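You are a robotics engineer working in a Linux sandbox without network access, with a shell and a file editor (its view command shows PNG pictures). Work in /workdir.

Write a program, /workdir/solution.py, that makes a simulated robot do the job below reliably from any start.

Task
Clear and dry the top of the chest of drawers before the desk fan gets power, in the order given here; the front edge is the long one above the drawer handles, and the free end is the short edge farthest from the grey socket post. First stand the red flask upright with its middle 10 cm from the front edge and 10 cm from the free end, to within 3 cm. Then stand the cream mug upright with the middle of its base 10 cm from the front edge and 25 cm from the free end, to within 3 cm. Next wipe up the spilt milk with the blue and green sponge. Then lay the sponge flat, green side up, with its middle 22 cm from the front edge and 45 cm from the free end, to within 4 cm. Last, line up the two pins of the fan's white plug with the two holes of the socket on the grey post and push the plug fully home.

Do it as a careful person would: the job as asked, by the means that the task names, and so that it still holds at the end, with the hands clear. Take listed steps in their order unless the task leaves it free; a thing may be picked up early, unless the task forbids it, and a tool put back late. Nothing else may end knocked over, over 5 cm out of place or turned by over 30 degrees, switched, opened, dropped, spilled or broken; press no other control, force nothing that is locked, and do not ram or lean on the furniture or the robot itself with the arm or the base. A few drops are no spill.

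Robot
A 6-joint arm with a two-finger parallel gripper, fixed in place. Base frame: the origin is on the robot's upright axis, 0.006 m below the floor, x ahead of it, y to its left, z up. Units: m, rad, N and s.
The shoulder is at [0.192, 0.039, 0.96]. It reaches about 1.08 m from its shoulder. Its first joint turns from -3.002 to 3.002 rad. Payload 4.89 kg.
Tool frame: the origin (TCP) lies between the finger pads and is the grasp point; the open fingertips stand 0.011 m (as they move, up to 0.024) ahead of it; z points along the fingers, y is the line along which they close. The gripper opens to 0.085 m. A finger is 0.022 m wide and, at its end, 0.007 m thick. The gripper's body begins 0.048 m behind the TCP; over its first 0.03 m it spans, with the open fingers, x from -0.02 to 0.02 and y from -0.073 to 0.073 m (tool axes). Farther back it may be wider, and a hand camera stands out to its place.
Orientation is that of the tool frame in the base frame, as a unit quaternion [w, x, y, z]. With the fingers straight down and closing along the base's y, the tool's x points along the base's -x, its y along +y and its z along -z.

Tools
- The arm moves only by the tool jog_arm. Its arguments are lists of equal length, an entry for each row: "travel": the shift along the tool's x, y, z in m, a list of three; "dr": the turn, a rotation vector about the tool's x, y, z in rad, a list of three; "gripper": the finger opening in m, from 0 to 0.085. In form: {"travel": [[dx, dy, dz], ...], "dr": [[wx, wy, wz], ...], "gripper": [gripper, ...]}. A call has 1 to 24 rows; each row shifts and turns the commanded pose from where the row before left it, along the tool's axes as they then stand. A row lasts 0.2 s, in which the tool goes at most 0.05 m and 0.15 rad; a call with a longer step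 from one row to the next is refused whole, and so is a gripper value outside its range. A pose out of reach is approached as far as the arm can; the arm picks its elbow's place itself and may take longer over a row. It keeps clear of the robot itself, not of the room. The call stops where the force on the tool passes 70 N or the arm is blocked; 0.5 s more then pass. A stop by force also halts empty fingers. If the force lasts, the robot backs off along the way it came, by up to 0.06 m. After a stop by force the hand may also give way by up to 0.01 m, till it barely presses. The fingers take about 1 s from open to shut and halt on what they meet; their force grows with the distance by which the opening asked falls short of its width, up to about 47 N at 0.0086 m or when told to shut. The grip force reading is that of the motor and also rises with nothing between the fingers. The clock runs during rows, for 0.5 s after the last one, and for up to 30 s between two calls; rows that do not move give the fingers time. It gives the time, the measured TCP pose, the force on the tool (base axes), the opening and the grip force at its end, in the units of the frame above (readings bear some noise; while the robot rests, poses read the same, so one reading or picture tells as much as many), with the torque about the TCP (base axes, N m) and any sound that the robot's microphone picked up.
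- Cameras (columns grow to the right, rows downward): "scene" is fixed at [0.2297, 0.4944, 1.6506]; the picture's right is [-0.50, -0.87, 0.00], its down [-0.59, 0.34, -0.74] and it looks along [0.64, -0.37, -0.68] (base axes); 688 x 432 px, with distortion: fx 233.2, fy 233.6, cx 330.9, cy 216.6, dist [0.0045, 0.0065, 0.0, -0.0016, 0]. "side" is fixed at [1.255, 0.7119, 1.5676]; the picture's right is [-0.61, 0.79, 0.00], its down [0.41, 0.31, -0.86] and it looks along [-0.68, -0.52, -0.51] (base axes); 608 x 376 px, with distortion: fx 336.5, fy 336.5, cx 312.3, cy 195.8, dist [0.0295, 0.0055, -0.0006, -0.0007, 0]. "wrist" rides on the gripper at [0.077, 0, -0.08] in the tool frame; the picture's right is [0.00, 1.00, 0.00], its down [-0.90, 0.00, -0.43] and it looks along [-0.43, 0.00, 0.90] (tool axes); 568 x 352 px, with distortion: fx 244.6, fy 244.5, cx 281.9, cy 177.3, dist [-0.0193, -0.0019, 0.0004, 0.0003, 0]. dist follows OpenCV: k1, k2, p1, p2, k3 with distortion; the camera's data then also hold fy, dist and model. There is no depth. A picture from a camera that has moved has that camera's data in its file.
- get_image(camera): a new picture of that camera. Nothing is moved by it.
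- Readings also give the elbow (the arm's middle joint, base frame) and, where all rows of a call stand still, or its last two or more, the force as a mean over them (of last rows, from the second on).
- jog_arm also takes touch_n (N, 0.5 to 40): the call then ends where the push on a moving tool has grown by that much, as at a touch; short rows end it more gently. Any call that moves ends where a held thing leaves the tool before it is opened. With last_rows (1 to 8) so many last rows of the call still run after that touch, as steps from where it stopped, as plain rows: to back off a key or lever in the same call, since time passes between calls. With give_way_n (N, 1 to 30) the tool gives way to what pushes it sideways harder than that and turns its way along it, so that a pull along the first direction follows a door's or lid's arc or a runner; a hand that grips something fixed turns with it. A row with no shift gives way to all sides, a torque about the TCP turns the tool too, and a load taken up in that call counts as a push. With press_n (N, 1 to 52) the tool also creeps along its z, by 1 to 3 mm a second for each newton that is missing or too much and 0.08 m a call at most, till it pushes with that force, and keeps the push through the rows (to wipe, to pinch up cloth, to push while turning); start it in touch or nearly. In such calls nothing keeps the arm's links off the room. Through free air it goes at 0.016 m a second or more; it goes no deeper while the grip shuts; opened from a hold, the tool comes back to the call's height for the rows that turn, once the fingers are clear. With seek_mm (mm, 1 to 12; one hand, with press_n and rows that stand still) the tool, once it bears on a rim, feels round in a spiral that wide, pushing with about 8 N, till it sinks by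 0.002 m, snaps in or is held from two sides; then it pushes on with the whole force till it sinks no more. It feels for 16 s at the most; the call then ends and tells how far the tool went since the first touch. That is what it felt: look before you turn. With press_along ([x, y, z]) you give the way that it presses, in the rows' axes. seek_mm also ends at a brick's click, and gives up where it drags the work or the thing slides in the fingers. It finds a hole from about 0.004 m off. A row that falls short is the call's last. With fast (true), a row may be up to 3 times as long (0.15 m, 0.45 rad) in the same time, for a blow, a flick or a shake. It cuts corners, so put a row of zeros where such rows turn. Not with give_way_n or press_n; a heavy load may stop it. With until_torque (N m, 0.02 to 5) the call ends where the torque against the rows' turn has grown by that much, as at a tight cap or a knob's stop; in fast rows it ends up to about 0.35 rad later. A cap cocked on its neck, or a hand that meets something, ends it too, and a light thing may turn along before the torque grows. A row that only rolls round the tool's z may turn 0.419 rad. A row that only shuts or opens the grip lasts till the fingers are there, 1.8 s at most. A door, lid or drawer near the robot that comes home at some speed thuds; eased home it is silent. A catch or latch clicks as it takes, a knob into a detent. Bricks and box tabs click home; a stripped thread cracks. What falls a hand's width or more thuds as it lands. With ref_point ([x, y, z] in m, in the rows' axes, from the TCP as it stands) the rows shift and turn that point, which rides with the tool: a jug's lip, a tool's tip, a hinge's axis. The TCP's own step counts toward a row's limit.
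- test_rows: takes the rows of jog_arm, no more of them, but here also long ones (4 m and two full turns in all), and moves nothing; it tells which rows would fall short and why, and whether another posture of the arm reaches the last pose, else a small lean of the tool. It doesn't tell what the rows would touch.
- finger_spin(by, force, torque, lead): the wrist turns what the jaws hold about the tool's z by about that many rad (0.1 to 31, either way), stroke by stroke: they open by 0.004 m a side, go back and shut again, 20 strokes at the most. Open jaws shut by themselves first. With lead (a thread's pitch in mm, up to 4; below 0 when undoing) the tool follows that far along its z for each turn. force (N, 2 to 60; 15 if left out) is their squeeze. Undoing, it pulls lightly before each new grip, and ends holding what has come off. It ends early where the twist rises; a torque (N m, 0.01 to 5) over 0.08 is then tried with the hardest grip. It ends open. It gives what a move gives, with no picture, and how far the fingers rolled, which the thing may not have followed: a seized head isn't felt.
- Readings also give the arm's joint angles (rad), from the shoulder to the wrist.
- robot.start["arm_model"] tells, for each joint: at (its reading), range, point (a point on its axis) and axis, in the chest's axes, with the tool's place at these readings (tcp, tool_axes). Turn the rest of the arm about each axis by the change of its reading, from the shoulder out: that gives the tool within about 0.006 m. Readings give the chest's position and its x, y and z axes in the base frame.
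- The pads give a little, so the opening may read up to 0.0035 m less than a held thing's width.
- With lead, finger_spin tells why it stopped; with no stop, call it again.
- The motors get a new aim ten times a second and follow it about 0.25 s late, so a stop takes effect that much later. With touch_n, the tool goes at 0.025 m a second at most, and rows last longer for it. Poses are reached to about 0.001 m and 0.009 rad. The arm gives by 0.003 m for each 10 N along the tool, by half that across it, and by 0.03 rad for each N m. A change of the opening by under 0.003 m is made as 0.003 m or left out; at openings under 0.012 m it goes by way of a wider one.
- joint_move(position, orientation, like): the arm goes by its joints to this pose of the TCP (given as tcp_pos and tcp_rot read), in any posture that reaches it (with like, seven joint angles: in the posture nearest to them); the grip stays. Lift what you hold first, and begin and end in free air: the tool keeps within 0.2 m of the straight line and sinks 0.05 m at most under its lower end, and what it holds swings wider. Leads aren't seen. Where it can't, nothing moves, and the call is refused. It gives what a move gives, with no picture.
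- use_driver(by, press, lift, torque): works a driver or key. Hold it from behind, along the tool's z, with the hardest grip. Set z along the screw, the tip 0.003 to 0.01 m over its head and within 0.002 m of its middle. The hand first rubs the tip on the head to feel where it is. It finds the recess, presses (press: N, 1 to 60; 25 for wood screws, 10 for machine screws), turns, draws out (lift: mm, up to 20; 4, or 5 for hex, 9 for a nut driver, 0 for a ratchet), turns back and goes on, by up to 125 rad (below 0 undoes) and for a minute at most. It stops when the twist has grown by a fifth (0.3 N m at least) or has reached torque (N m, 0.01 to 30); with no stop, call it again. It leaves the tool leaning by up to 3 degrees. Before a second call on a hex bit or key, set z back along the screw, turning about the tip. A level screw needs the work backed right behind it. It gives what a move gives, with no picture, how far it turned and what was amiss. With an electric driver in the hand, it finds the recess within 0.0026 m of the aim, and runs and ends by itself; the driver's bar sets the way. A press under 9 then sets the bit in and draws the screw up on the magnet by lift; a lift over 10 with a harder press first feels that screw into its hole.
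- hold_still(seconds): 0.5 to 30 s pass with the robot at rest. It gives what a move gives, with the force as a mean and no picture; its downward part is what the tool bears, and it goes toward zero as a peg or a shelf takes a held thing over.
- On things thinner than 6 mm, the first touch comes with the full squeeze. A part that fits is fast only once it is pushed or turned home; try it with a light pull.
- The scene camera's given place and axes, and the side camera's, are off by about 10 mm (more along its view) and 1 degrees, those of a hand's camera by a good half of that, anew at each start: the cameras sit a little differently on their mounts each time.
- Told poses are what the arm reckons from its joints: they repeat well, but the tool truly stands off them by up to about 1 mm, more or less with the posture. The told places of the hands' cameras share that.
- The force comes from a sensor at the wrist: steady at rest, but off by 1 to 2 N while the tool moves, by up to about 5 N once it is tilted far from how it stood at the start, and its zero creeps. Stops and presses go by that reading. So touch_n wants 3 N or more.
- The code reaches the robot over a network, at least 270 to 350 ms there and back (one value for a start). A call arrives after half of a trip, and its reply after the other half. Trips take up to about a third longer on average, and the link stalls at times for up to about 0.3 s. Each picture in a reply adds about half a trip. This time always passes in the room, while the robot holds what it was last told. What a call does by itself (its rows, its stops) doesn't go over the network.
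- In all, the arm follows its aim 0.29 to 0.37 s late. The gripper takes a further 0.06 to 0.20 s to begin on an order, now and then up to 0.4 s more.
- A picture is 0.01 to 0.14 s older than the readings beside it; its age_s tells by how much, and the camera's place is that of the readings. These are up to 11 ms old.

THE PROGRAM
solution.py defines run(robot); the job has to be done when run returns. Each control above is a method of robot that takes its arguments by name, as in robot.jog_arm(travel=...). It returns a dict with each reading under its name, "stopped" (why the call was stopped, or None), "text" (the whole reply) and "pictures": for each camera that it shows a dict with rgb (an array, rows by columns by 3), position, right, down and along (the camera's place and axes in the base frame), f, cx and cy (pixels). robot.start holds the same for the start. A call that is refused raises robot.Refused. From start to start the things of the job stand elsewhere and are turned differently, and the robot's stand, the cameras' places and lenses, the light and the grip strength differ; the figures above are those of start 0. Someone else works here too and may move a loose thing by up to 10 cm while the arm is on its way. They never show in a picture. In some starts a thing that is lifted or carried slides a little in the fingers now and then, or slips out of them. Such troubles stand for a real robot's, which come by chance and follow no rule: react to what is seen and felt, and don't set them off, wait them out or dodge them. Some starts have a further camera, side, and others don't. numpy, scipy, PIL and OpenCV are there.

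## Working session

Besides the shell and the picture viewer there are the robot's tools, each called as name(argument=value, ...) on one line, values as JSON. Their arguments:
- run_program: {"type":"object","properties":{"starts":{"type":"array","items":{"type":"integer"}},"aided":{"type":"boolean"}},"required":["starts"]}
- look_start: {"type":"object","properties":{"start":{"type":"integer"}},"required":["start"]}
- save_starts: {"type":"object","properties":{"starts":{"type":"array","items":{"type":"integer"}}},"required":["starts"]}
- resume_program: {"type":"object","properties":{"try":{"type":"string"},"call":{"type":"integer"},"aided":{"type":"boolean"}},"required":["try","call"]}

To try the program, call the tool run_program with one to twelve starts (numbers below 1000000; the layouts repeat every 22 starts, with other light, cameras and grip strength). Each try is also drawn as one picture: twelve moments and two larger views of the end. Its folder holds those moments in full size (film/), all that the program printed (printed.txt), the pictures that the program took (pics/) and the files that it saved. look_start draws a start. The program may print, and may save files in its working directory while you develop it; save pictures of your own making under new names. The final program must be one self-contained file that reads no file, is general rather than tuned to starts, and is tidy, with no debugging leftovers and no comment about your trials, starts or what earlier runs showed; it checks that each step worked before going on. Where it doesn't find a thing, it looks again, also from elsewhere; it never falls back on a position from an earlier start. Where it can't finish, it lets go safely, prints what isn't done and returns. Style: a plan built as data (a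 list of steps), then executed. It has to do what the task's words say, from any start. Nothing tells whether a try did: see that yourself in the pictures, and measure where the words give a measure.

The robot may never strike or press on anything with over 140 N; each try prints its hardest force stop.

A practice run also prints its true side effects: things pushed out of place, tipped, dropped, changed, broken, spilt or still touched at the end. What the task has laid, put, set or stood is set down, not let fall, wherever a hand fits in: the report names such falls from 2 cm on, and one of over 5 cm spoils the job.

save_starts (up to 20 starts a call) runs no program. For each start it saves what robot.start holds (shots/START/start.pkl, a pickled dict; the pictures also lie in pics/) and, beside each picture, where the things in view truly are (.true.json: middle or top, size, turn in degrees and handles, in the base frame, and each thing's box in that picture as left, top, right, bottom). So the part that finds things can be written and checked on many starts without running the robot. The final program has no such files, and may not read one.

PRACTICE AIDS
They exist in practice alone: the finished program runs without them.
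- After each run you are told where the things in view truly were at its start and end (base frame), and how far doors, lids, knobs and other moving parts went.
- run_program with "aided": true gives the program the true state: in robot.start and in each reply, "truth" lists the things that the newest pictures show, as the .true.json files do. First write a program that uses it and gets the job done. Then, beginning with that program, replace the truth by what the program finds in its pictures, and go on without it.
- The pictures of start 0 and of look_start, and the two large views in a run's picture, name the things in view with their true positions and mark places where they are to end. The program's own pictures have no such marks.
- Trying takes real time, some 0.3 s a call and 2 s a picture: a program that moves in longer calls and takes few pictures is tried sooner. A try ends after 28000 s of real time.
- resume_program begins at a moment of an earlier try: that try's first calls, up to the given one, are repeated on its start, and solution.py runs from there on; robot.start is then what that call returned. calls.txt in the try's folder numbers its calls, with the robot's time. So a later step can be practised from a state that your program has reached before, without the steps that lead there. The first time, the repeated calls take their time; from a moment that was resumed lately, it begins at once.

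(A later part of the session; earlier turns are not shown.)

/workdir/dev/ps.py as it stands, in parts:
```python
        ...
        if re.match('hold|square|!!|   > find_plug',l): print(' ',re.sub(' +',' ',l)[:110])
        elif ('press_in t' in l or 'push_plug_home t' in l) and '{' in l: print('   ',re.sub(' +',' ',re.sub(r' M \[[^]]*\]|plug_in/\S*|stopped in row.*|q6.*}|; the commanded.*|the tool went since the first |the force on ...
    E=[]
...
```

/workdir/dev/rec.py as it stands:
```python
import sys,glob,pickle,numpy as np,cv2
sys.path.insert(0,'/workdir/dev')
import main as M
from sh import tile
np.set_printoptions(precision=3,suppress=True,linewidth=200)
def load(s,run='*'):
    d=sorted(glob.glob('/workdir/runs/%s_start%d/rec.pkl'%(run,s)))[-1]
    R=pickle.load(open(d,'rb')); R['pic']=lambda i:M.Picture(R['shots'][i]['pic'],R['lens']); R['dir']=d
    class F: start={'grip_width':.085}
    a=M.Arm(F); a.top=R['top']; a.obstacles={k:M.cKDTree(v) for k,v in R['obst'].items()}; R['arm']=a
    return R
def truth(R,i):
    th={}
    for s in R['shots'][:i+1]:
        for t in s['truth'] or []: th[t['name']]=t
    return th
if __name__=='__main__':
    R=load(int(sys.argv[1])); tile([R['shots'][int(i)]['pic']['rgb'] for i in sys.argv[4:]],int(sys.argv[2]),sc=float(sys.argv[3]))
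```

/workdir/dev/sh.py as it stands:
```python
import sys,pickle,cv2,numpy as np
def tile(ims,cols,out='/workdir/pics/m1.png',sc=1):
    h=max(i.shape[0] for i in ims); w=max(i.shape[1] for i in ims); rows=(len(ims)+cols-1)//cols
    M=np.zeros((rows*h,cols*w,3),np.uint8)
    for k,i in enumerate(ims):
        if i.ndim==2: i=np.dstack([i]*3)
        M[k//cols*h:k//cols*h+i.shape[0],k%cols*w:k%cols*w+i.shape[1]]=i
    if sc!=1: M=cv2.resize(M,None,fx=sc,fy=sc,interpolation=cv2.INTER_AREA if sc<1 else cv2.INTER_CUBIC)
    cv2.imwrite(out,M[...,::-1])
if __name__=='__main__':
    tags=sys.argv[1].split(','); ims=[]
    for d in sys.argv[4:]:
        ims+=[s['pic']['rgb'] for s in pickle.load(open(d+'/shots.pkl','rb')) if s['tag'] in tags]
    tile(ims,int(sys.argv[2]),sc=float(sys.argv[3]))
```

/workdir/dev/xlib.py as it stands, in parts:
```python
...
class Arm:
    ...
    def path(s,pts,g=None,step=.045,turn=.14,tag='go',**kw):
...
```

run_program(starts=[30,31,32,33,34,35,37,38,39,40,42,43], aided=true)

```text
start 30: the program ran to its end; ended at 540 s after 249 calls; force stops 0; side effects: none; picture: runs/024_start30/film.png
truly, at the start (base frame, m): vacuum flask middle [0.583, 0.179, 1.047], turned 77.0 degrees; chest top top [0.659, 0.066, 0.921], turned -85.0 degrees; mug middle [0.482, -0.144, 0.968], turned -175.0 degrees; sponge middle [0.76, 0.178, 0.937]; desk fan plug middle [0.468, -0.242, 0.942], turned -127.0 degrees; socket middle [0.542, -0.411, 1.051], turned -175.0 degrees
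truly, at the end (base frame, m): vacuum flask middle [0.49, 0.393, 1.047], turned 107.0 degrees; chest top top [0.659, 0.066, 0.921], turned -85.0 degrees; mug middle [0.495, 0.226, 0.968], turned -115.0 degrees; sponge middle [0.642, 0.054, 0.937]; desk fan plug middle [0.54, -0.397, 1.051], turned -175.0 degrees; socket middle [0.542, -0.411, 1.051], turned -175.0 degrees; desk fan cord middle [0.61, -0.294, 0.982]; desk fan middle [0.757, -0.191, 1.12], turned 115.0 degrees; desk fan vanes middle [0.795, -0.173, 1.186], turned to -0.0 degrees (shut 0.0, open 180.0); desk fan speed dial middle [0.821, -0.161, 0.968], turned to 0.0 degrees (shut 0.0, open 120.0)
truly, parts that move: desk fan vanes turns from 0 (shut) to 180 (open) degrees: -0 at the start, -0 to -0 on the way, -0 at the end; spray bottle trigger turns from 0 (shut) to 20 (open) degrees: -0 at the start, -0 to -0 on the way, -0 at the end; desk fan speed dial turns from 0 (shut) to 120 (open) degrees: 0 at the start, 0 to 0 on the way, 0 at the end; top chest drawer slides from 0 (shut) to 381 (open) mm: -0 at the start, -0 to -0 on the way, -0 at the end; second chest drawer slides from 0 (shut) to 381 (open) mm: 0 at the start, 0 to 0 on the way, 0 at the end
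Setback in trying to plug in the fan: the pins did not find the holes
All done.

start 31: the program ran to its end; ended at 552 s after 246 calls; force stops 0; side effects: none; picture: runs/024_start31/film.png
truly, at the start (base frame, m): vacuum flask middle [0.584, 0.326, 1.05], turned -179.0 degrees; chest top top [0.692, 0.066, 0.923], turned -84.0 degrees; mug middle [0.526, -0.119, 0.971], turned -174.0 degrees; sponge middle [0.742, 0.109, 0.94]; desk fan plug middle [0.583, -0.293, 0.942], turned -138.0 degrees; socket middle [0.583, -0.413, 1.053], turned -174.0 degrees; flask cup middle [0.584, 0.326, 1.155], turned -179.0 degrees; spray bottle trigger middle [0.762, 0.348, 1.149], turned to -0.0 degrees (shut 0.0, open 20.0)
truly, at the end (base frame, m): vacuum flask middle [0.517, 0.389, 1.05], turned -179.0 degrees; chest top top [0.692, 0.066, 0.923], turned -84.0 degrees; mug middle [0.518, 0.228, 0.971], turned -144.0 degrees; sponge middle [0.675, 0.054, 0.94]; desk fan plug middle [0.581, -0.399, 1.053], turned -174.0 degrees; socket middle [0.583, -0.413, 1.053], turned -174.0 degrees; desk fan cord middle [0.619, -0.291, 0.98]; desk fan middle [0.794, -0.189, 1.123], turned 116.0 degrees; desk fan vanes middle [0.832, -0.171, 1.188], turned to -0.0 degrees (shut 0.0, open 180.0); desk fan speed dial middle [0.857, -0.158, 0.971], turned to 0.0 degrees (shut 0.0, open 120.0)
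truly, parts that move: spray bottle trigger turns from 0 (shut) to 20 (open) degrees: -0 at the start, -0 to -0 on the way, -0 at the end; desk fan vanes turns from 0 (shut) to 180 (open) degrees: -0 at the start, -0 to -0 on the way, -0 at the end; desk fan speed dial turns from 0 (shut) to 120 (open) degrees: 0 at the start, 0 to 0 on the way, 0 at the end; top chest drawer slides from 0 (shut) to 381 (open) mm: -0 at the start, -0 to -0 on the way, -0 at the end; second chest drawer slides from 0 (shut) to 381 (open) mm: 0 at the start, 0 to 0 on the way, 0 at the end
Setback in trying to plug in the fan: the plug has turned in the fingers
Setback in trying to plug in the fan: the pins did not find the holes
All done.

start 32: the program ran to its end; ended at 678 s after 289 calls; force stops 0; side effects: none; picture: runs/024_start32/film.png
truly, at the start (base frame, m): vacuum flask middle [0.541, 0.157, 1.052], turned 122.0 degrees; chest top top [0.676, -0.049, 0.925], turned -92.0 degrees; mug middle [0.478, -0.216, 0.973], turned 178.0 degrees; sponge middle [0.681, 0.0, 0.941]; desk fan plug middle [0.512, -0.462, 0.947], turned 106.0 degrees; socket middle [0.501, -0.507, 1.055], turned 178.0 degrees; desk fan cord middle [0.59, -0.407, 0.951]; desk fan vanes middle [0.781, -0.303, 1.19], turned to -0.0 degrees (shut 0.0, open 180.0); desk fan middle [0.742, -0.316, 1.125], turned 108.0 degrees
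truly, at the end (base frame, m): vacuum flask middle [0.549, 0.296, 1.052], turned 121.0 degrees; chest top top [0.676, -0.049, 0.925], turned -92.0 degrees; mug middle [0.528, 0.137, 0.973], turned -151.0 degrees; sponge middle [0.657, -0.058, 0.941]; desk fan plug middle [0.501, -0.494, 1.055], turned 178.0 degrees; socket middle [0.501, -0.507, 1.055], turned 178.0 degrees; desk fan cord middle [0.56, -0.405, 0.966]; desk fan middle [0.742, -0.316, 1.125], turned 108.0 degrees; desk fan vanes middle [0.781, -0.303, 1.19], turned to -0.0 degrees (shut 0.0, open 180.0); desk fan speed dial middle [0.808, -0.294, 0.972], turned to 0.0 degrees (shut 0.0, open 120.0)
truly, parts that move: desk fan vanes turns from 0 (shut) to 180 (open) degrees: -0 at the start, -0 to -0 on the way, -0 at the end; spray bottle trigger turns from 0 (shut) to 20 (open) degrees: -0 at the start, -0 to -0 on the way, -0 at the end; desk fan speed dial turns from 0 (shut) to 120 (open) degrees: 0 at the start, 0 to 0 on the way, 0 at the end; top chest drawer slides from 0 (shut) to 381 (open) mm: -0 at the start, -0 to -0 on the way, -0 at the end; second chest drawer slides from 0 (shut) to 381 (open) mm: 0 at the start, 0 to 0 on the way, 0 at the end
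Setback in trying to plug in the fan: the plug has tipped over between the fingers
Setback in trying to plug in the fan: the fingers met something on their way to the plug
Setback in trying to plug in the fan: the plug has tipped over between the fingers
Setback in trying to plug in the fan: the fingers met something on their way to the plug
All done.

start 33: the program ran to its end; ended at 473 s after 220 calls; force stops 0; side effects: none; picture: runs/024_start33/film.png
truly, at the start (base frame, m): vacuum flask middle [0.485, 0.169, 1.043], turned 95.0 degrees; chest top top [0.643, -0.086, 0.917], turned -93.0 degrees; mug middle [0.44, -0.244, 0.964], turned 177.0 degrees; sponge middle [0.751, -0.07, 0.933]; desk fan plug middle [0.439, -0.358, 0.938], turned 13.0 degrees; socket middle [0.459, -0.541, 1.046], turned 177.0 degrees; flask cup middle [0.485, 0.169, 1.148], turned 95.0 degrees
truly, at the end (base frame, m): vacuum flask middle [0.521, 0.259, 1.043], turned 95.0 degrees; chest top top [0.643, -0.086, 0.917], turned -93.0 degrees; mug middle [0.506, 0.095, 0.964], turned -119.0 degrees; sponge middle [0.625, -0.095, 0.933]; desk fan plug middle [0.46, -0.528, 1.046], turned 177.0 degrees; socket middle [0.459, -0.541, 1.046], turned 177.0 degrees; desk fan cord middle [0.534, -0.452, 0.938]; desk fan middle [0.704, -0.354, 1.116], turned 107.0 degrees; desk fan vanes middle [0.744, -0.341, 1.182], turned to -0.0 degrees (shut 0.0, open 180.0); desk fan speed dial middle [0.771, -0.333, 0.964], turned to 0.0 degrees (shut 0.0, open 120.0)
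truly, parts that move: desk fan vanes turns from 0 (shut) to 180 (open) degrees: -0 at the start, -0 to -0 on the way, -0 at the end; spray bottle trigger turns from 0 (shut) to 20 (open) degrees: -0 at the start, -0 to -0 on the way, -0 at the end; desk fan speed dial turns from 0 (shut) to 120 (open) degrees: 0 at the start, 0 to 0 on the way, 0 at the end; top chest drawer slides from 0 (shut) to 381 (open) mm: -0 at the start, -0 to -0 on the way, -0 at the end; second chest drawer slides from 0 (shut) to 381 (open) mm: 0 at the start, 0 to 0 on the way, 0 at the end
All done.

start 34: the program ran to its end; ended at 837 s after 399 calls; force stops 1, the hardest at 74 N; side effects: none; picture: runs/024_start34/film.png
truly, at the start (base frame, m): vacuum flask middle [0.576, 0.046, 1.038], turned -82.0 degrees; chest top top [0.639, -0.081, 0.912], turned -91.0 degrees; mug middle [0.612, -0.08, 0.959], turned 179.0 degrees; sponge middle [0.759, -0.009, 0.928]; desk fan plug middle [0.438, -0.312, 0.933], turned -157.0 degrees; socket middle [0.468, -0.54, 1.042], turned 179.0 degrees; desk fan cord middle [0.47, -0.324, 0.941]; flask cup middle [0.577, 0.046, 1.144], turned -82.0 degrees; desk fan vanes middle [0.746, -0.333, 1.177], turned to -0.0 degrees (shut 0.0, open 180.0); desk fan middle [0.707, -0.347, 1.111], turned 109.0 degrees
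truly, at the end (base frame, m): vacuum flask middle [0.509, 0.26, 1.038], turned -53.0 degrees; chest top top [0.639, -0.081, 0.912], turned -91.0 degrees; mug middle [0.488, 0.106, 0.959], turned -151.0 degrees; sponge middle [0.62, -0.085, 0.928]; desk fan plug middle [0.468, -0.521, 1.042], turned -180.0 degrees; socket middle [0.468, -0.54, 1.042], turned 179.0 degrees; desk fan cord middle [0.551, -0.434, 0.967]; desk fan middle [0.707, -0.347, 1.111], turned 109.0 degrees
truly, parts that move: desk fan vanes turns from 0 (shut) to 180 (open) degrees: -0 at the start, -0 to -0 on the way, -0 at the end; spray bottle trigger turns from 0 (shut) to 20 (open) degrees: -0 at the start, -0 to -0 on the way, -0 at the end; desk fan speed dial turns from 0 (shut) to 120 (open) degrees: 0 at the start, 0 to 0 on the way, 0 at the end; top chest drawer slides from 0 (shut) to 381 (open) mm: -0 at the start, -0 to -0 on the way, -0 at the end; second chest drawer slides from 0 (shut) to 381 (open) mm: 0 at the start, 0 to 0 on the way, 0 at the end
Setback in trying to plug in the fan: stopped in row 1: the force on the tool passed its limit at 74 N (the readings are from after the stop); the commanded pose is now the measured one
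Setback in trying to plug in the fan: the plug is not to be seen on the top
Setback in trying to plug in the fan: the plug is not to be seen on the top
Setback in trying to plug in the fan: the plug is not to be seen on the top
Setback in trying to plug in the fan: the plug is not to be seen on the top
Not done: plug in the fan

start 35: the program ran to its end; ended at 494 s after 244 calls; force stops 0; side effects: none; picture: runs/024_start35/film.png
truly, at the start (base frame, m): vacuum flask middle [0.658, -0.048, 1.043], turned 55.0 degrees; chest top top [0.697, -0.075, 0.917], turned -97.0 degrees; mug middle [0.517, -0.238, 0.964], turned 173.0 degrees; sponge middle [0.836, -0.044, 0.933]; desk fan plug middle [0.48, -0.318, 0.938], turned -135.0 degrees; socket middle [0.482, -0.516, 1.047], turned 173.0 degrees; flask cup middle [0.658, -0.048, 1.149], turned 55.0 degrees; desk fan cord middle [0.509, -0.33, 0.953]; desk fan vanes middle [0.779, -0.337, 1.182], turned to -0.0 degrees (shut 0.0, open 180.0)
truly, at the end (base frame, m): vacuum flask middle [0.601, 0.282, 1.043], turned 85.0 degrees; chest top top [0.697, -0.075, 0.917], turned -97.0 degrees; mug middle [0.567, 0.125, 0.964], turned -157.0 degrees; sponge middle [0.68, -0.081, 0.933]; desk fan plug middle [0.484, -0.502, 1.047], turned 173.0 degrees; socket middle [0.482, -0.516, 1.047], turned 173.0 degrees; desk fan cord middle [0.573, -0.419, 0.972]; desk fan middle [0.739, -0.346, 1.116], turned 103.0 degrees; desk fan vanes middle [0.779, -0.337, 1.182], turned to -0.0 degrees (shut 0.0, open 180.0); desk fan speed dial middle [0.807, -0.33, 0.964], turned to 0.0 degrees (shut 0.0, open 120.0)
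truly, parts that move: desk fan vanes turns from 0 (shut) to 180 (open) degrees: -0 at the start, -0 to -0 on the way, -0 at the end; spray bottle trigger turns from 0 (shut) to 20 (open) degrees: -0 at the start, -0 to -0 on the way, -0 at the end; desk fan speed dial turns from 0 (shut) to 120 (open) degrees: 0 at the start, 0 to 0 on the way, 0 at the end; top chest drawer slides from 0 (shut) to 381 (open) mm: -0 at the start, -0 to -0 on the way, -0 at the end; second chest drawer slides from 0 (shut) to 381 (open) mm: 0 at the start, 0 to 0 on the way, 0 at the end
Setback in trying to stand the flask at its spot: the flask has slipped in the fingers
All done.

start 37: the program ran to its end; ended at 397 s after 173 calls; force stops 0; side effects: none; picture: runs/024_start37/film.png
truly, at the start (base frame, m): vacuum flask middle [0.518, 0.111, 1.054], turned 121.0 degrees; chest top top [0.651, -0.068, 0.928], turned -94.0 degrees; mug middle [0.64, -0.086, 0.975], turned 176.0 degrees; sponge middle [0.767, 0.035, 0.944]; desk fan plug middle [0.446, -0.442, 0.949], turned 117.0 degrees; socket middle [0.46, -0.52, 1.058], turned 176.0 degrees; flask cup middle [0.518, 0.111, 1.16], turned 121.0 degrees; spray bottle trigger middle [0.769, 0.198, 1.153], turned to -0.0 degrees (shut 0.0, open 20.0)
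truly, at the end (base frame, m): vacuum flask middle [0.534, 0.279, 1.054], turned 151.0 degrees; chest top top [0.651, -0.068, 0.928], turned -94.0 degrees; mug middle [0.507, 0.121, 0.975], turned -154.0 degrees; sponge middle [0.633, -0.079, 0.944]; desk fan plug middle [0.461, -0.507, 1.058], turned 176.0 degrees; socket middle [0.46, -0.52, 1.058], turned 176.0 degrees; desk fan cord middle [0.527, -0.419, 0.97]; desk fan middle [0.707, -0.337, 1.127], turned 106.0 degrees; desk fan vanes middle [0.747, -0.325, 1.193], turned to -0.0 degrees (shut 0.0, open 180.0); desk fan speed dial middle [0.775, -0.317, 0.975], turned to 0.0 degrees (shut 0.0, open 120.0)
truly, parts that move: spray bottle trigger turns from 0 (shut) to 20 (open) degrees: -0 at the start, -0 to -0 on the way, -0 at the end; desk fan vanes turns from 0 (shut) to 180 (open) degrees: -0 at the start, -0 to -0 on the way, -0 at the end; desk fan speed dial turns from 0 (shut) to 120 (open) degrees: 0 at the start, 0 to 0 on the way, 0 at the end; top chest drawer slides from 0 (shut) to 381 (open) mm: -0 at the start, -0 to -0 on the way, -0 at the end; second chest drawer slides from 0 (shut) to 381 (open) mm: 0 at the start, 0 to 0 on the way, 0 at the end
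All done.

start 38: the program ran to its end; ended at 419 s after 188 calls; force stops 0; side effects: none; picture: runs/024_start38/film.png
truly, at the start (base frame, m): vacuum flask middle [0.52, 0.184, 1.051], turned 56.0 degrees; chest top top [0.678, 0.038, 0.924], turned -85.0 degrees; mug middle [0.669, -0.012, 0.972], turned -175.0 degrees; sponge middle [0.663, 0.251, 0.941]; desk fan plug middle [0.506, -0.294, 0.943], turned -156.0 degrees; socket middle [0.56, -0.439, 1.054], turned -175.0 degrees; desk fan cord middle [0.551, -0.247, 0.957]
truly, at the end (base frame, m): vacuum flask middle [0.511, 0.365, 1.051], turned 86.0 degrees; chest top top [0.678, 0.038, 0.924], turned -85.0 degrees; mug middle [0.508, 0.206, 0.972], turned -144.0 degrees; sponge middle [0.66, 0.024, 0.941]; desk fan plug middle [0.559, -0.425, 1.055], turned -175.0 degrees; socket middle [0.56, -0.439, 1.054], turned -175.0 degrees; desk fan cord middle [0.597, -0.319, 0.986]; desk fan middle [0.776, -0.219, 1.124], turned 115.0 degrees; desk fan vanes middle [0.813, -0.201, 1.19], turned to -0.0 degrees (shut 0.0, open 180.0); desk fan speed dial middle [0.839, -0.189, 0.972], turned to 0.0 degrees (shut 0.0, open 120.0)
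truly, parts that move: desk fan vanes turns from 0 (shut) to 180 (open) degrees: -0 at the start, -0 to -0 on the way, -0 at the end; spray bottle trigger turns from 0 (shut) to 20 (open) degrees: -0 at the start, -0 to -0 on the way, -0 at the end; desk fan speed dial turns from 0 (shut) to 120 (open) degrees: 0 at the start, 0 to 0 on the way, 0 at the end; top chest drawer slides from 0 (shut) to 381 (open) mm: -0 at the start, -0 to -0 on the way, -0 at the end; second chest drawer slides from 0 (shut) to 381 (open) mm: 0 at the start, 0 to 0 on the way, 0 at the end
All done.

start 39: the program ran to its end; ended at 447 s after 199 calls; force stops 0; side effects: none; picture: runs/024_start39/film.png
truly, at the start (base frame, m): vacuum flask middle [0.483, -0.018, 1.039], turned 75.0 degrees; chest top top [0.643, -0.118, 0.913], turned -94.0 degrees; mug middle [0.455, -0.278, 0.96], turned 176.0 degrees; sponge middle [0.715, -0.028, 0.929]; desk fan plug middle [0.397, -0.442, 0.934], turned 39.0 degrees; socket middle [0.445, -0.567, 1.042], turned 176.0 degrees; flask cup middle [0.483, -0.018, 1.144], turned 75.0 degrees
truly, at the end (base frame, m): vacuum flask middle [0.533, 0.229, 1.039], turned 105.0 degrees; chest top top [0.643, -0.118, 0.913], turned -94.0 degrees; mug middle [0.504, 0.075, 0.96], turned -154.0 degrees; sponge middle [0.624, -0.127, 0.929]; desk fan plug middle [0.446, -0.553, 1.043], turned 175.0 degrees; socket middle [0.445, -0.567, 1.042], turned 176.0 degrees; desk fan cord middle [0.522, -0.48, 0.934]; desk fan middle [0.695, -0.388, 1.112], turned 106.0 degrees; desk fan vanes middle [0.735, -0.376, 1.178], turned to -0.0 degrees (shut 0.0, open 180.0); desk fan speed dial middle [0.763, -0.369, 0.96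], turned to 0.0 degrees (shut 0.0, open 120.0)
truly, parts that move: spray bottle trigger turns from 0 (shut) to 20 (open) degrees: -0 at the start, -0 to -0 on the way, -0 at the end; desk fan vanes turns from 0 (shut) to 180 (open) degrees: -0 at the start, -0 to -0 on the way, -0 at the end; desk fan speed dial turns from 0 (shut) to 120 (open) degrees: 0 at the start, 0 to 0 on the way, 0 at the end; top chest drawer slides from 0 (shut) to 381 (open) mm: -0 at the start, -0 to -0 on the way, -0 at the end; second chest drawer slides from 0 (shut) to 381 (open) mm: 0 at the start, 0 to 0 on the way, 0 at the end
All done.

start 40: the program ran to its end; ended at 413 s after 186 calls; force stops 0; side effects: none; picture: runs/024_start40/film.png
truly, at the start (base frame, m): vacuum flask middle [0.678, 0.015, 1.045], turned 63.0 degrees; chest top top [0.647, 0.049, 0.919], turned -86.0 degrees; mug middle [0.487, -0.133, 0.966], turned -176.0 degrees; sponge middle [0.621, 0.239, 0.935]; desk fan plug middle [0.496, -0.229, 0.94], turned 38.0 degrees; socket middle [0.521, -0.425, 1.049], turned -176.0 degrees
truly, at the end (base frame, m): vacuum flask middle [0.483, 0.375, 1.045], turned 93.0 degrees; chest top top [0.647, 0.049, 0.919], turned -86.0 degrees; mug middle [0.487, 0.211, 0.966], turned -115.0 degrees; sponge middle [0.629, 0.036, 0.935]; desk fan plug middle [0.52, -0.412, 1.049], turned -176.0 degrees; socket middle [0.521, -0.425, 1.049], turned -176.0 degrees; desk fan cord middle [0.591, -0.327, 0.947]; desk fan middle [0.741, -0.209, 1.118], turned 114.0 degrees; desk fan vanes middle [0.778, -0.192, 1.184], turned to -0.0 degrees (shut 0.0, open 180.0); desk fan speed dial middle [0.804, -0.18, 0.966], turned to 0.0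 degrees (shut 0.0, open 120.0)
truly, parts that move: desk fan vanes turns from 0 (shut) to 180 (open) degrees: -0 at the start, -0 to -0 on the way, -0 at the end; spray bottle trigger turns from 0 (shut) to 20 (open) degrees: -0 at the start, -0 to -0 on the way, -0 at the end; desk fan speed dial turns from 0 (shut) to 120 (open) degrees: 0 at the start, 0 to 0 on the way, 0 at the end; top chest drawer slides from 0 (shut) to 381 (open) mm: -0 at the start, -0 to -0 on the way, -0 at the end; second chest drawer slides from 0 (shut) to 381 (open) mm: 0 at the start, 0 to 0 on the way, 0 at the end
All done.

start 42: the program ran to its end; ended at 399 s after 178 calls; force stops 0; side effects: none; picture: runs/024_start42/film.png
truly, at the start (base frame, m): vacuum flask middle [0.621, 0.271, 1.05], turned -106.0 degrees; chest top top [0.685, 0.005, 0.924], turned -87.0 degrees; mug middle [0.501, -0.176, 0.971], turned -177.0 degrees; sponge middle [0.705, 0.07, 0.94]; desk fan plug middle [0.505, -0.329, 0.945], turned 135.0 degrees; socket middle [0.548, -0.466, 1.054], turned -177.0 degrees; desk fan cord middle [0.598, -0.286, 0.974]
truly, at the end (base frame, m): vacuum flask middle [0.529, 0.341, 1.05], turned -105.0 degrees; chest top top [0.685, 0.005, 0.924], turned -87.0 degrees; mug middle [0.522, 0.179, 0.971], turned -147.0 degrees; sponge middle [0.668, -0.004, 0.94]; desk fan plug middle [0.547, -0.452, 1.054], turned -177.0 degrees; socket middle [0.548, -0.466, 1.054], turned -177.0 degrees; desk fan cord middle [0.596, -0.347, 0.975]; desk fan middle [0.772, -0.256, 1.123], turned 113.0 degrees; desk fan vanes middle [0.811, -0.239, 1.189], turned to -0.0 degrees (shut 0.0, open 180.0); desk fan speed dial middle [0.837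, -0.228, 0.971], turned to 0.0 degrees (shut 0.0, open 120.0)
truly, parts that move: desk fan vanes turns from 0 (shut) to 180 (open) degrees: -0 at the start, -0 to -0 on the way, -0 at the end; spray bottle trigger turns from 0 (shut) to 20 (open) degrees: -0 at the start, -0 to -0 on the way, -0 at the end; desk fan speed dial turns from 0 (shut) to 120 (open) degrees: 0 at the start, 0 to 0 on the way, 0 at the end; top chest drawer slides from 0 (shut) to 381 (open) mm: -0 at the start, -0 to -0 on the way, -0 at the end; second chest drawer slides from 0 (shut) to 381 (open) mm: 0 at the start, 0 to 0 on the way, 0 at the end
All done.

start 43: the program ran to its end; ended at 415 s after 184 calls; force stops 0; side effects: none; picture: runs/024_start43/film.png
truly, at the start (base frame, m): vacuum flask middle [0.501, 0.191, 1.037], turned 85.0 degrees; chest top top [0.619, 0.022, 0.911], turned -83.0 degrees; mug middle [0.459, -0.169, 0.958], turned -173.0 degrees; sponge middle [0.647, 0.092, 0.927]; desk fan plug middle [0.486, -0.248, 0.932], turned 26.0 degrees; socket middle [0.513, -0.457, 1.041], turned -173.0 degrees; flask cup middle [0.501, 0.191, 1.143], turned 85.0 degrees; desk fan vanes middle [0.76, -0.214, 1.176], turned to -0.0 degrees (shut 0.0, open 180.0)
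truly, at the end (base frame, m): vacuum flask middle [0.441, 0.342, 1.037], turned 115.0 degrees; mug middle [0.452, 0.178, 0.958], turned -112.0 degrees; sponge middle [0.601, 0.009, 0.927]; desk fan plug middle [0.511, -0.443, 1.041], turned -174.0 degrees; socket middle [0.513, -0.457, 1.041], turned -173.0 degrees; desk fan cord middle [0.577, -0.357, 0.937]; desk fan middle [0.723, -0.232, 1.11], turned 117.0 degrees; desk fan vanes middle [0.76, -0.214, 1.176], turned to -0.0 degrees (shut 0.0, open 180.0)
truly, parts that move: desk fan vanes turns from 0 (shut) to 180 (open) degrees: -0 at the start, -0 to -0 on the way, -0 at the end; spray bottle trigger turns from 0 (shut) to 20 (open) degrees: -0 at the start, -0 to -0 on the way, -0 at the end; desk fan speed dial turns from 0 (shut) to 120 (open) degrees: 0 at the start, 0 to 0 on the way, 0 at the end; top chest drawer slides from 0 (shut) to 381 (open) mm: -0 at the start, -0 to -0 on the way, -0 at the end; second chest drawer slides from 0 (shut) to 381 (open) mm: 0 at the start, 0 to 0 on the way, 0 at the end
All done.
```

```bash
cd /workdir && for s in 34 30 31; do echo == $s; grep -E "^hold|^square|^held|^home|press_in|!!|insert_plug t|push_plug" runs/024_start$s/log.txt | sed 's/plug_in\/insert_plug//; s/  */ /g; s/the force on the tool changed by as much as was asked/TOUCH/; s/; the commanded pose is now the measured one//' | cut -c1-330 | head -30; done
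```

```text
== 34
hold 2.58 230 1.0 | 90 -10 0 0 -0.008 0.046 0 0 q6 0.2 park [0.88 1.11]
square 9.0 0.0363 [0.001 0.0038 0.0241] [-0.09 -0.18 -0.98] 0.82
hold 0.02 122 0.175 | -90 20 0 0 0 0.033 0 0 q6 1.3 [0.94 1.1 ]
square 0.0 0.0359 [-0.0008 0.0068 0.0175] [ 0. -0.34 -0.94] 0.95
221 t458 [0.8351 0.0757 0.1374] F [ 1. -4.5 0.6] M [ 0.36 0.18 -0.19] g 0.0363 46 q6 -2.81 
held 0.51 0.3
223 t460 [0.8417 0.0755 0.1372] F [ 1.1 -4.2 1.1] M [ 0.43 0.18 -0.2 ] g 0.0363 46 q6 -2.83 
home [0.8643 0.0757 0.1372]
224 t462 [0.8507 0.0761 0.1366] F [ 1.7 -4.7 1.3] M [ 0.35 0.3 -0.18] g 0.0363 46 q6 -2.83 {'touch_n': 4} ["stopped in row 7: TOUCH; the commanded pose now lies on the row's line, as far along as the tool got"]
225 /press_in t480 [0.8567 0.0758 0.1373] F [20.6 3.1 0.3] M [ 0.3 1.87 -0.06] g 0.0363 46 q6 -2.77 {'press_n': 45, 'seek_mm': 5} ['the tool went since the first touch: [-0.0005, -0.005, 0.0009]']
226 /press_in t484 [0.8655 0.076 0.1381] F [ 3. 49.4 3.2] M [ 0.67 1.52 -0.19] g 0.0378 45 q6 -2.68 {'press_n': 52, 'give_way_n': 2} 
!! Setback in trying to plug in the fan: stopped in row 1: the force on the tool passed its limit at 74 N (the readings are from after the stop)
!! Setback in trying to plug in the fan: the plug is not to be seen on the top
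!! Setback in trying to plug in the fan: the plug is not to be seen on the top
!! Setback in trying to plug in the fan: the plug is not to be seen on the top
!! Setback in trying to plug in the fan: the plug is not to be seen on the top
!! Not done: plug in the fan
== 30
hold 2.88 229 1.0 | -90 10 8 0 -0.008 0.039 14 0 q6 2.9 [0.86 1.11]
square 5.0 0.0374 [-0. 0.0012 0.0166] [-0.05 -0.3 -0.95] 0.84
185 t393 [0.8352 0.0766 0.1289] F [ 1.5 0.6 -0.9] M [-0.1 0.02 -0.23] g 0.0366 46 q6 -2.75 
held 0.41 -0.3
187 t395 [0.8408 0.0764 0.1299] F [ 1.4 0.6 -0.9] M [-0.08 0. -0.21] g 0.0366 45 q6 -2.76 
home [0.8641 0.0766 0.1293]
188 t396 [0.8412 0.0768 0.1298] F [ 1.1 0.6 -0.7] M [-0.04 0. -0.19] g 0.0366 46 q6 -2.76 {'touch_n': 4} ["stopped in row 2: TOUCH; the commanded pose now lies on the row's line, as far along as the tool got"]
189 /press_in t414 [0.8425 0.075 0.1345] F [ 3.4 8.8 -0.8] M [-0.19 -0.02 -0.04] g 0.0363 43 q6 -2.77 {'press_n': 45, 'seek_mm': 5} ['the tool went since the first touch: [-0.0021, -0.0013, 0.0049]']
190 t415 [0.838 0.0753 0.1285] F [ 1.3 0. -0.9] M [-0.08 -0.01 -0.18] g 0.0363 43 q6 -2.74 
held 0.42 0.3
192 t417 [0.8415 0.0765 0.1292] F [ 1.4 0.8 -1.1] M [-0.13 -0.02 -0.22] g 0.0363 43 q6 -2.76 
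home [0.8643 0.0766 0.1295]
193 t418 [0.8423 0.0763 0.1292] F [ 1.2 1.1 -0.9] M [-0.08 -0.01 -0.19] g 0.0363 43 q6 -2.76 {'touch_n': 4} ["stopped in row 3: TOUCH; the commanded pose now lies on the row's line, as far along as the tool got"]
194 /press_in t436 [0.8429 0.0703 0.1276] F [0.9 8.4 1.6] M [-0.21 -0.04 -0.15] g 0.0359 43 q6 -2.77 {'press_n': 45, 'seek_mm': 10} ['the tool went since the first touch: [-0.0061, -0.0011, -0.0017]']
!! Setback in trying to plug in the fan: the pins did not find the holes
hold 0.02 185 1.0 | -90 20 0 0 0 0.03 0 0 q6 1.8 [0.94 1.18]
square 1.0 0.0359 [0.0002 0.0057 0.0172] [-0. -0.35 -0.94] 0.91
241 t522 [0.8348 0.0767 0.1344] F [ 1.1 0.1 -1.3] M [-0.15 0.02 -0.21] g 0.0363 46 q6 -2.69 
held 0.88 -0.7
243 t524 [0.8398 0.0759 0.1335] F [ 1.1 0.1 -0.9] M [-0.1 0.03 -0.19] g 0.0363 46 q6 -2.69 
home [0.863 0.0766 0.1336]
244 t526 [0.8482 0.0771 0.1341] F [1.7 0.1 0. ] M [-0.18 0.12 -0.21] g 0.0363 46 q6 -2.72 {'touch_n': 4} ["stopped in row 7: TOUCH; the commanded pose now lies on the row's line, as far along as the tool got"]
245 /press_in t534 [0.8625 0.0773 0.1346] F [ 2.7 2.3 -0.6] M [-0.17 0. -0.14] g 0.0359 46 q6 -2.72 {'press_n': 45, 'seek_mm': 5} ['the tool went since the first touch: [0.0013, -0.0132, 0.0005]', 'heard: snap', 'stopped in row 14: it sank and bears again, or is held from two sides']
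!! All done.
== 31
hold 1.38 -104 0.15 | 90 -50 0 0 0.008 0.017 0 32 q6 0.1 [0.86 1.15]
square 1.0 0.036 [0.0001 0.0207 0.0113] [ 0.02 -0.77 -0.64] 0.84
167 t381 [0.8399 0.0764 0.15 ] F [-0.7 -0.3 -0.6] M [ 0.15 -0.06 0.12] g 0.036 62 q6 0.69 
held 0.04 0.8
!! Setback in trying to plug in the fan: the plug has turned in the fingers
hold 1.62 -106 0.15 | 90 -40 0 -10 0.008 0.03 0 19 q6 0.2 [0.87 1.15]
square 10.0 0.036 [0.0013 0.0147 0.019 ] [-0.1 -0.38 -0.92] 0.85
198 t438 [0.8329 0.0761 0.1444] F [-1.3 0.4 0. ] M [ 0.26 -0.05 0.23] g 0.036 62 q6 0.49 
held 0.78 -0.4
200 t440 [0.8388 0.077 0.1431] F [-1.2 0.3 0.2] M [ 0.29 -0.06 0.21] g 0.036 62 q6 0.50 
home [0.8616 0.0763 0.1435]
201 t442 [0.8422 0.0763 0.1433] F [-1. 0.1 0.2] M [ 0.3 -0.03 0.2 ] g 0.036 62 q6 0.47 {'touch_n': 4} ["stopped in row 5: TOUCH; the commanded pose now lies on the row's line, as far along as the tool got"]
202 /press_in t460 [0.8422 0.0742 0.1482] F [-0.9 6.6 2.3] M [ 0.34 -0.03 0.19] g 0.036 62 q6 0.47 {'press_n': 45, 'seek_mm': 5} ['the tool went since the first touch: [-0.0021, -0.0002, 0.0049]']
203 t461 [0.8357 0.0752 0.1425] F [-1.2 0.1 0.5] M [ 0.32 -0.07 0.21] g 0.036 61 q6 0.48 
held 0.5 -2.6
205 t463 [0.8395 0.0766 0.1411] F [-1.5 -0.1 0. ] M [ 0.27 -0.07 0.28] g 0.036 62 q6 0.49 
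home [0.8622 0.0763 0.141 ]
206 t465 [0.8423 0.0765 0.1403] F [-1.2 0.2 0.1] M [ 0.27 -0.05 0.24] g 0.036 62 q6 0.48 {'touch_n': 4} ["stopped in row 4: TOUCH; the commanded pose now lies on the row's line, as far along as the tool got"]
207 /press_in t471 [0.848 0.0762 0.1393] F [-0.7 2.8 0.6] M [ 0.35 -0.03 0.22] g 0.036 62 q6 0.53 {'press_n': 45, 'seek_mm': 10} ['the tool went since the first touch: [0.0004, -0.0056, -0.0016]', 'stopped in row 14: it sank and bears again, or is held from two sides']
!! Setback in trying to plug in the fan: the pins did not find the holes
hold 1.74 -107 0.15 | -90 40 0 0 0 0.01 0 166 q6 -2.9 [0.87 1.16]
square 3.0 0.036 [0.0003 0.0114 0.0149] [-0.05 -0.63 -0.77] 0.97
237 t528 [0.8369 0.0762 0.1412] F [-1.2 0.2 -0.4] M [ 0.14 -0.11 0.19] g 0.036 62 q6 -2.48 
held 0.62 -0.1
239 t530 [0.8421 0.0765 0.1407] F [-0.8 0.2 -0.3] M [ 0.16 -0.05 0.16] g 0.036 61 q6 -2.49 
home [0.8655 0.0763 0.1406]
240 t532 [0.8452 0.0766 0.1397] F [-1.1 0.1 0. ] M [ 0.24 -0.09 0.21] g 0.036 61 q6 -2.50 {'touch_n': 4} ["stopped in row 4: TOUCH; the commanded pose now lies on the row's line, as far along as the tool got"]
241 /press_in t541 [0.8569 0.076 0.1432] F [-1.2 4.5 1.1] M [ 0.17 -0.2 0.29] g 0.036 62 q6 -2.52 {'press_n': 45, 'seek_mm': 5} ['the tool went since the first touch: [0.0008, -0.0117, 0.003]', 'stopped in row 14: it sank and bears again, or is held from two sides']
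242 /press_in t545 [0.8656 0.0764 0.1425] F [-6.2 48.2 0.5] M [ 0.43 -0.11 0.22] g 0.036 62 q6 -2.52 {'press_n': 52, 'give_way_n': 2} ['heard: snap']
!! All done.
```

```bash
cd /workdir && cat dev/held.py; sed -n 1,186p src/40_plug.py; python3 - <<'E'
import sys; sys.path.insert(0,'dev')
from rec import *
R=load(34)
print([t for t in R['shots'][-20]['truth'] if 'plug' in t['name'] or 'socket' in t['name']])
E
```

```text
from rec import *
ims=[]
for a in sys.argv[1:]:
    s,i=map(int,a.split(':')); R=load(s); c=[c for c in R['calls'] if c[0]=='fit_held_plug' and c[1]==i][0]
    p=R['pic'](i); o=np.array([212,150]); Z=3; im=cv2.resize(p.rgb.clip(0,255).astype(np.uint8)[150:290,212:352],None,fx=Z,fy=Z,interpolation=cv2.INTER_CUBIC)
    P=M.fit_held_plug(p,*c[3]) or c[3][0]; t=[x for x in R['shots'][i]['truth'] or [] if x['name']=='desk fan plug']
    Ps=[(P,(0,255,0))]+([(P.moved(t[0]['centre']-P.of([0,0,-.0095])),(255,0,255))] if t else [])
    for Q,col in Ps:
        for q in np.vstack([M.outline(p,Q.of(M.PLUG_BODY),6)[1],p.project(Q.of(M.PIN_TIPS))]): cv2.circle(im,tuple((((q+.5)-o)*Z-.5).round().astype(int).tolist()),1,col,-1)
    cv2.putText(im,a,(2,14),0,.5,(255,255,0),1); ims.append(im)
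tile(ims,min(4,len(ims)))
# ---------------------------------------------------------------- plug and socket
# The plug's axes: x along its row of pins, y from its cord to its nose, z from its pins to its back.

def rounded_box(size, rounding):
    ball = lathe([(np.cos(a), np.sin(a)) for a in np.radians([-89, -60, -30, -1, 1, 30, 60, 89])], 16)
    ball = ball @ turn(UP * np.pi / 16)
    return np.sign(ball) * (size / 2 - rounding) + ball * rounding


PLUG_BODY = rounded_box(PLUG, PLUG_ROUNDING)
PIN_TIPS = lattice([-PIN_GAP / 2, PIN_GAP / 2], [0], [-PLUG[2] / 2 - PIN_LENGTH]).reshape(-1, 3)


def pale_share(pictures, points):
    """For each point, the share of the pictures in which something white covers it."""
    hits, seen = votes(pictures, [p.pale() for p in pictures], points)
    return hits / np.maximum(seen, 0.6 * len(pictures))


def guess_plug(pictures, top):
    """Rough places of white lumps as large as the plug, the likeliest first."""
    points = top.world(lattice(np.arange(-0.04, TOP_LENGTH + 0.04, 0.004), np.arange(-0.04, TOP_DEPTH + 0.04, 0.004),
                               [0.013, 0.022, 0.031]))
    solid = pale_share(pictures, points) ** 2
    score = ndimage.uniform_filter(solid, (7, 7, 1)) - 1.3 * ndimage.uniform_filter(solid, (25, 25, 1))
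    score[ndimage.maximum_filter(ndimage.uniform_filter(solid, (17, 17, 1)) > 0.85, (21, 21, 5))] = 0
    guesses = []
    while score.max() > 0.35:
        guesses.append(points[np.unravel_index(np.argmax(score), score.shape)])
        score[np.linalg.norm(points - guesses[-1], axis=-1) < 0.06] = 0
    return guesses


def pale_edges(picture, pixels, normals, reach):
    """Edges from something white, even in the shade, to something darker or redder."""
    greyness = np.minimum(picture.g / picture.r, 1)
    offsets, strength = nearest_edges(np.sqrt(picture.rgb[..., 1] + 8) + 10 * greyness, pixels, normals, reach)
    inside = sample(picture.grey(), pixels + (offsets[:, None] - 2.5) * normals) > 0.5
    return offsets, picture.shows(pixels), inside & (strength > 0.6)


def find_plug(pictures, top, guess):
    """Middle and axes of the plug's body where it rests near the guess.

    The body looks the same from both faces; where it is held off the top, its pins are under it.
    """
    cell, half = 0.002, 0.06
    corner = top.over(guess) - [half, half, 0]
    solid = pale_share(pictures, corner + lattice(*[np.arange(0, 2 * half, cell)] * 2, np.arange(0, 0.07, cell))) ** 3
    shell = lattice(*[[-1, 0, 1]] * 3).reshape(-1, 3)
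    stem = lattice([0], -PLUG[1] / 2 - np.array([0.006, 0.01, 0.014, 0.018]), [0]).reshape(-1, 3)
    probes = np.vstack([shell * (PLUG / 2 - 0.003), shell * (PLUG / 2 + 0.003), stem])
    weights = np.r_[np.full(27, 1 / 27), np.full(27, -0.7 / 27), np.full(4, 0.1)]
    tilts = [*itertools.product((-32, -16, 0, 16, 32), (0, 30, -30)), (0, 60), (0, -60), (0, 90), (-90, 0), (180, 0)]
    rests = [turn([pitch, 0, 0]) @ turn([0, roll, 0]) for pitch, roll in np.radians(tilts)]
    shifts = lattice(*[np.arange(-0.015, 0.0151, 0.0025)] * 2, [0]).reshape(-1, 3)
    fits = []
    for rest in rests:
        places = top.over(guess, -np.min(np.vstack([PLUG_BODY, PIN_TIPS]) @ rest[2])) + shifts
        turned = turn(np.radians(np.arange(0, 360, 10))[:, None] * UP) @ rest
        points = places[:, None, None] + probes @ turned.transpose(0, 2, 1)
        score = ndimage.map_coordinates(solid, np.moveaxis((points - corner) / cell, -1, 0), order=0) @ weights
        i, j = np.unravel_index(np.argmax(score), score.shape)
        fits.append((score[i, j], places[i], turned[j]))
    best = 1.5, None
    for _, place, axes in sorted(fits, key=lambda fit: -fit[0])[:6]:
        place, axes, fitting = fit_outline(pictures, PLUG_BODY, place, axes, np.diag(np.repeat([0.003, 0.15], 3)),
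                                           (6, 4, 3, 2, 2), pale_edges)
        filling = ndimage.map_coordinates(solid, ((place + probes @ axes.T - corner) / cell).T, order=1) @ weights
        if fitting + filling > best[0]:
            pins_up = axes[2, 2] < 0 and place[2] - top.height > PLUG[2] / 2 + 0.008
            best = fitting + filling, Pose(place, axes * [-1, 1, -1] if pins_up else axes)
            find_plug.debug = fitting, filling
    return best[1]


def held_edges(picture, pixels, normals, reach):
    """Edges of the plug in the shut hand, leaving out its sides, which the pads shade."""
    offsets, strength = nearest_edges(np.sqrt(picture.rgb + 8), pixels, normals, reach)
    return offsets, np.abs(normals[:, 0]) < 0.8, strength > 0.3


def refind_plug(picture, expected):
    """Pose of the plug, which may have shifted a little or tipped over its pins, from one close picture."""
    best = 0.6, None
    refind_plug.debug = []
    for pitch, reach in [(0, 6)] + [(pitch, 16) for pitch in (0, 0.3, -0.3, 0.6, -0.6)]:
        place, axes, fitting = fit_outline([picture], PLUG_BODY, expected.place, expected.axes @ turn([pitch, 0, 0]),
                                           np.diag(np.repeat([0.001, 0.03], 3)), (reach, reach, 6, 4, 3, 2, 2), pale_edges)
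        refind_plug.debug.append(round(fitting, 2))
        if fitting > best[0]:
            best = fitting + 0.03, Pose(place, axes)
    return best[1]


def fit_held_plug(picture, expected):
    """Pose of the plug between the pads, as far as a slide across the line of sight has changed it."""
    across = unit(np.cross(expected.place - picture.place, expected.axes[:, 0]))
    place, axes, fitting = fit_outline([picture], PLUG_BODY, expected.place, expected.axes,
                                       np.r_[0.004 * across, 0, 0, 0][:, None], (8, 4, 3), held_edges)
    fit_held_plug.debug = round(fitting, 2), round((place - expected.place) @ across * 1000, 1)
    return Pose(place, axes) if fitting > 0.3 else None


def squared(hold):
    """How the hand sits on the plug once the pads have centred it and turned it square to them."""
    closing = hold.axes[:, 1]
    squaring = turn(np.cross(closing, [np.sign(closing[0]), 0, 0]))
    return Pose(squaring @ hold.place * [0, 1, 1], squaring @ hold.axes)


def find_cord(pictures, top, plug):
    """Points of the cord around the plug: those on thin white streaks in all pictures in which the plug leaves them free."""
    points = top.over(plug.place) + lattice(*[np.arange(-0.13, 0.13, 0.0025)] * 2, np.arange(0.002, 0.13, 0.0025))
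    hits, misses = 0, 0
    for p in pictures:
        streaks = (cv2.morphologyEx(p.g, cv2.MORPH_TOPHAT, disc(11)) > 0.2 * p.g) & p.pale()
        body = cv2.convexHull(p.project(plug.of(PLUG_BODY * 1.1)).astype(np.int32))
        verdict = cv2.fillConvexPoly(np.select([streaks, cv2.dilate(p.pale().astype(np.uint8), disc(1)) > 0],
                                               [1.0, 0.0], -1.0), body, 0)
        pixels = p.project(points)
        vote = sample(verdict, pixels) * p.shows(pixels)
        hits, misses = hits + (vote > 0.5).astype(int), misses + (vote < -0.5).astype(int)
    labels, _ = ndimage.label((hits >= 3) & (misses == 0), np.ones((3, 3, 3)))
    return points[(labels > 0) & (np.bincount(labels.ravel())[labels] > 100)]


def unwinding(plug, cord, anchor):
    """The turn about the upright that makes the plug's cord run straight toward the anchor.

    That is the long way round if the cord lies that way around the plug.
    """
    outlet = heading(-plug.axes[:, 1])
    bearings = heading((cord - plug.place).T)
    short = wrap(heading(anchor - plug.place) - outlet)
    long = short - np.copysign(2 * np.pi, short)
    covered = [np.any(np.abs(wrap(bearings - outlet - angle)) < 0.1) for angle in np.linspace(0, long, 40)]
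    unwinding.debug = np.mean(covered)
    return long if np.mean(covered) > 0.6 else short


def find_holes(picture, top):
    """Pixels of the socket's holes: a level pair of dark dots on a plain plate at the post's end of the top."""
    ground = cv2.morphologyEx(picture.g, cv2.MORPH_CLOSE, disc(8))
    dark = 1 - picture.g / ground
    labels, count = ndimage.label((dark > 0.25) & (ground > 70))
    dots = np.reshape(ndimage.center_of_mass(dark - 0.25, labels, range(1, count + 1)), (-1, 2))[:, ::-1]
    dots = dots[picture.shows(dots)]
    if len(dots) < 2:
        return None
    points = top.local(picture.on_plane(dots, top.world([TOP_LENGTH + 0.01, 0, 0]), top.along))
    ring = lathe([(0.019, 0), (0.034, 0), (0.001, 0)], 12)[:, [2, 0, 1]]
    best = 0.15, None
    for i, j in np.argwhere(np.linalg.norm(points - points[:, None] - [0, PIN_GAP, 0], axis=2) < 0.004):
        middle = (points[i] + points[j]) / 2
        if 0.04 < middle[2] < 0.3 and -0.05 < middle[1] < TOP_DEPTH + 0.05:
            plate = sample(picture.g, picture.project(top.world(middle + ring)))
            unevenness = plate.std() / max(plate.mean() - sample(picture.g, dots[[i, j]]).max(), 1) / 2
            if unevenness < best[0]:
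                best = unevenness, dots[[i, j]]
    find_holes.debug = best[0]
    return best[1]


def find_socket(pictures, top):
    """The point between the socket's holes, where the lines of sight from two or more pictures meet."""
    sights = [(p.place, unit(p.rays(holes).sum(axis=0))) for p in pictures
              if (holes := find_holes(p, top)) is not None]
    if len(sights) < 2:
        return None
    across = np.vstack([np.eye(3) - np.outer(ray, ray) for _, ray in sights])
    offsets = np.concatenate([eye - ray * (eye @ ray) for eye, ray in sights])
    point = np.linalg.lstsq(across, offsets, rcond=None)[0]
    return point if np.abs(across @ point - offsets).max() < 0.004 else None


# The socket's plate and its post, about the point between the holes, in the top's axes.
POST = np.vstack([block([0, -0.042, -0.042], [0.022, 0.042, 0.042], 0.005),
                  block([0.022, -0.05, -0.2], [0.122, 0.05, 0.07], 0.006),
                  block([0.016, -0.056, 0.068], [0.128, 0.056, 0.084], 0.006)])


PLUG_THING = Thing("plug", None, np.vstack([block(-PLUG / 2, PLUG / 2, 0.02), PIN_TIPS]), 0.0, PLUG[0], 0.0, 0.0, ())
PLUG_OPENING = 0.046


[{'name': 'desk fan plug', 'centre': [0.468, -0.522, 1.042], 'size': [0.036, 0.04, 0.043], 'yaw': -180.0, 'tilt': 91, 'foot_top_z': [1.021, 1.062]}, {'name': 'socket', 'centre': [0.468, -0.54, 1.042], 'size': [0.084, 0.084, 0.022], 'yaw': 179.0, 'tilt': 90, 'foot_top_z': [1.0, 1.084]}]
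```

```bash
cd /workdir && sed -n '/^226 /,/^232 /p' runs/024_start34/log.txt | sed 's/  */ /g' | cut -c1-250; for s in 34 30 31; do grep -n "check_plug_hold PIC" runs/024_start$s/log.txt | cut -d: -f2; done
```

```text
226 plug_in/insert_plug/press_in t484 [0.8655 0.076 0.1381] F [ 3. 49.4 3.2] M [ 0.67 1.52 -0.19] g 0.0378 45 q6 -2.68 {'press_n': 52, 'give_way_n': 2} 
227 plug_in/insert_plug/release_plug/grip t485 [0.8698 0.0755 0.1389] F [2.5 0.5 1.9] M [0.44 0.18 0.09] g 0.0456 3 q6 -2.68 ['stops so far: 1, the hardest at 74 N', 'stopped in row 1: the force on the tool passed its limit at 74 N (the readings are 
!! Setback in trying to plug in the fan: stopped in row 1: the force on the tool passed its limit at 74 N (the readings are from after the stop); the commanded pose is now the measured one
228 let_go/withdraw t487 [0.8079 0.0741 0.1687] F [ 1.2 -4.2 1.2] M [ 0.43 0.21 -0.16] g 0.0519 0 q6 -2.62 ['stops so far: 1, the hardest at 74 N']
229 let_go/withdraw/grip t489 [0.8072 0.0736 0.1688] F [ 1.4 -3.9 1.3] M [ 0.45 0.21 -0.17] g 0.0846 0 q6 -2.62 ['stops so far: 1, the hardest at 74 N']
230 plug_in/insert_plug/take_plug/locate_plug/look_around_plug/look/travel t495 [0.7195 0.0709 0.2191] F [ 0.6 -1.5 0.9] M [ 0.26 0.13 -0.03] g 0.0846 0 q6 0.01 ['stops so far: 1, the hardest at 74 N']
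231 plug_in/insert_plug/take_plug/locate_plug/look_around_plug/look/travel t498 [0.6751 0.0688 0.1626] F [ 0.3 -0.5 0.6] M [ 0.07 0.06 -0.02] g 0.0846 0 q6 1.31 ['stops so far: 1, the hardest at 74 N']
232 plug_in/insert_plug/take_plug/locate_plug/look_around_plug/look PIC 81
222 plug_in/insert_plug/check_plug_hold PIC 80
186 plug_in/insert_plug/check_plug_hold PIC 66
191 plug_in/insert_plug/check_plug_hold PIC 67
242 plug_in/insert_plug/check_plug_hold PIC 85
168 plug_in/insert_plug/check_plug_hold PIC 57
199 plug_in/insert_plug/check_plug_hold PIC 68
204 plug_in/insert_plug/check_plug_hold PIC 69
238 plug_in/insert_plug/check_plug_hold PIC 80
```

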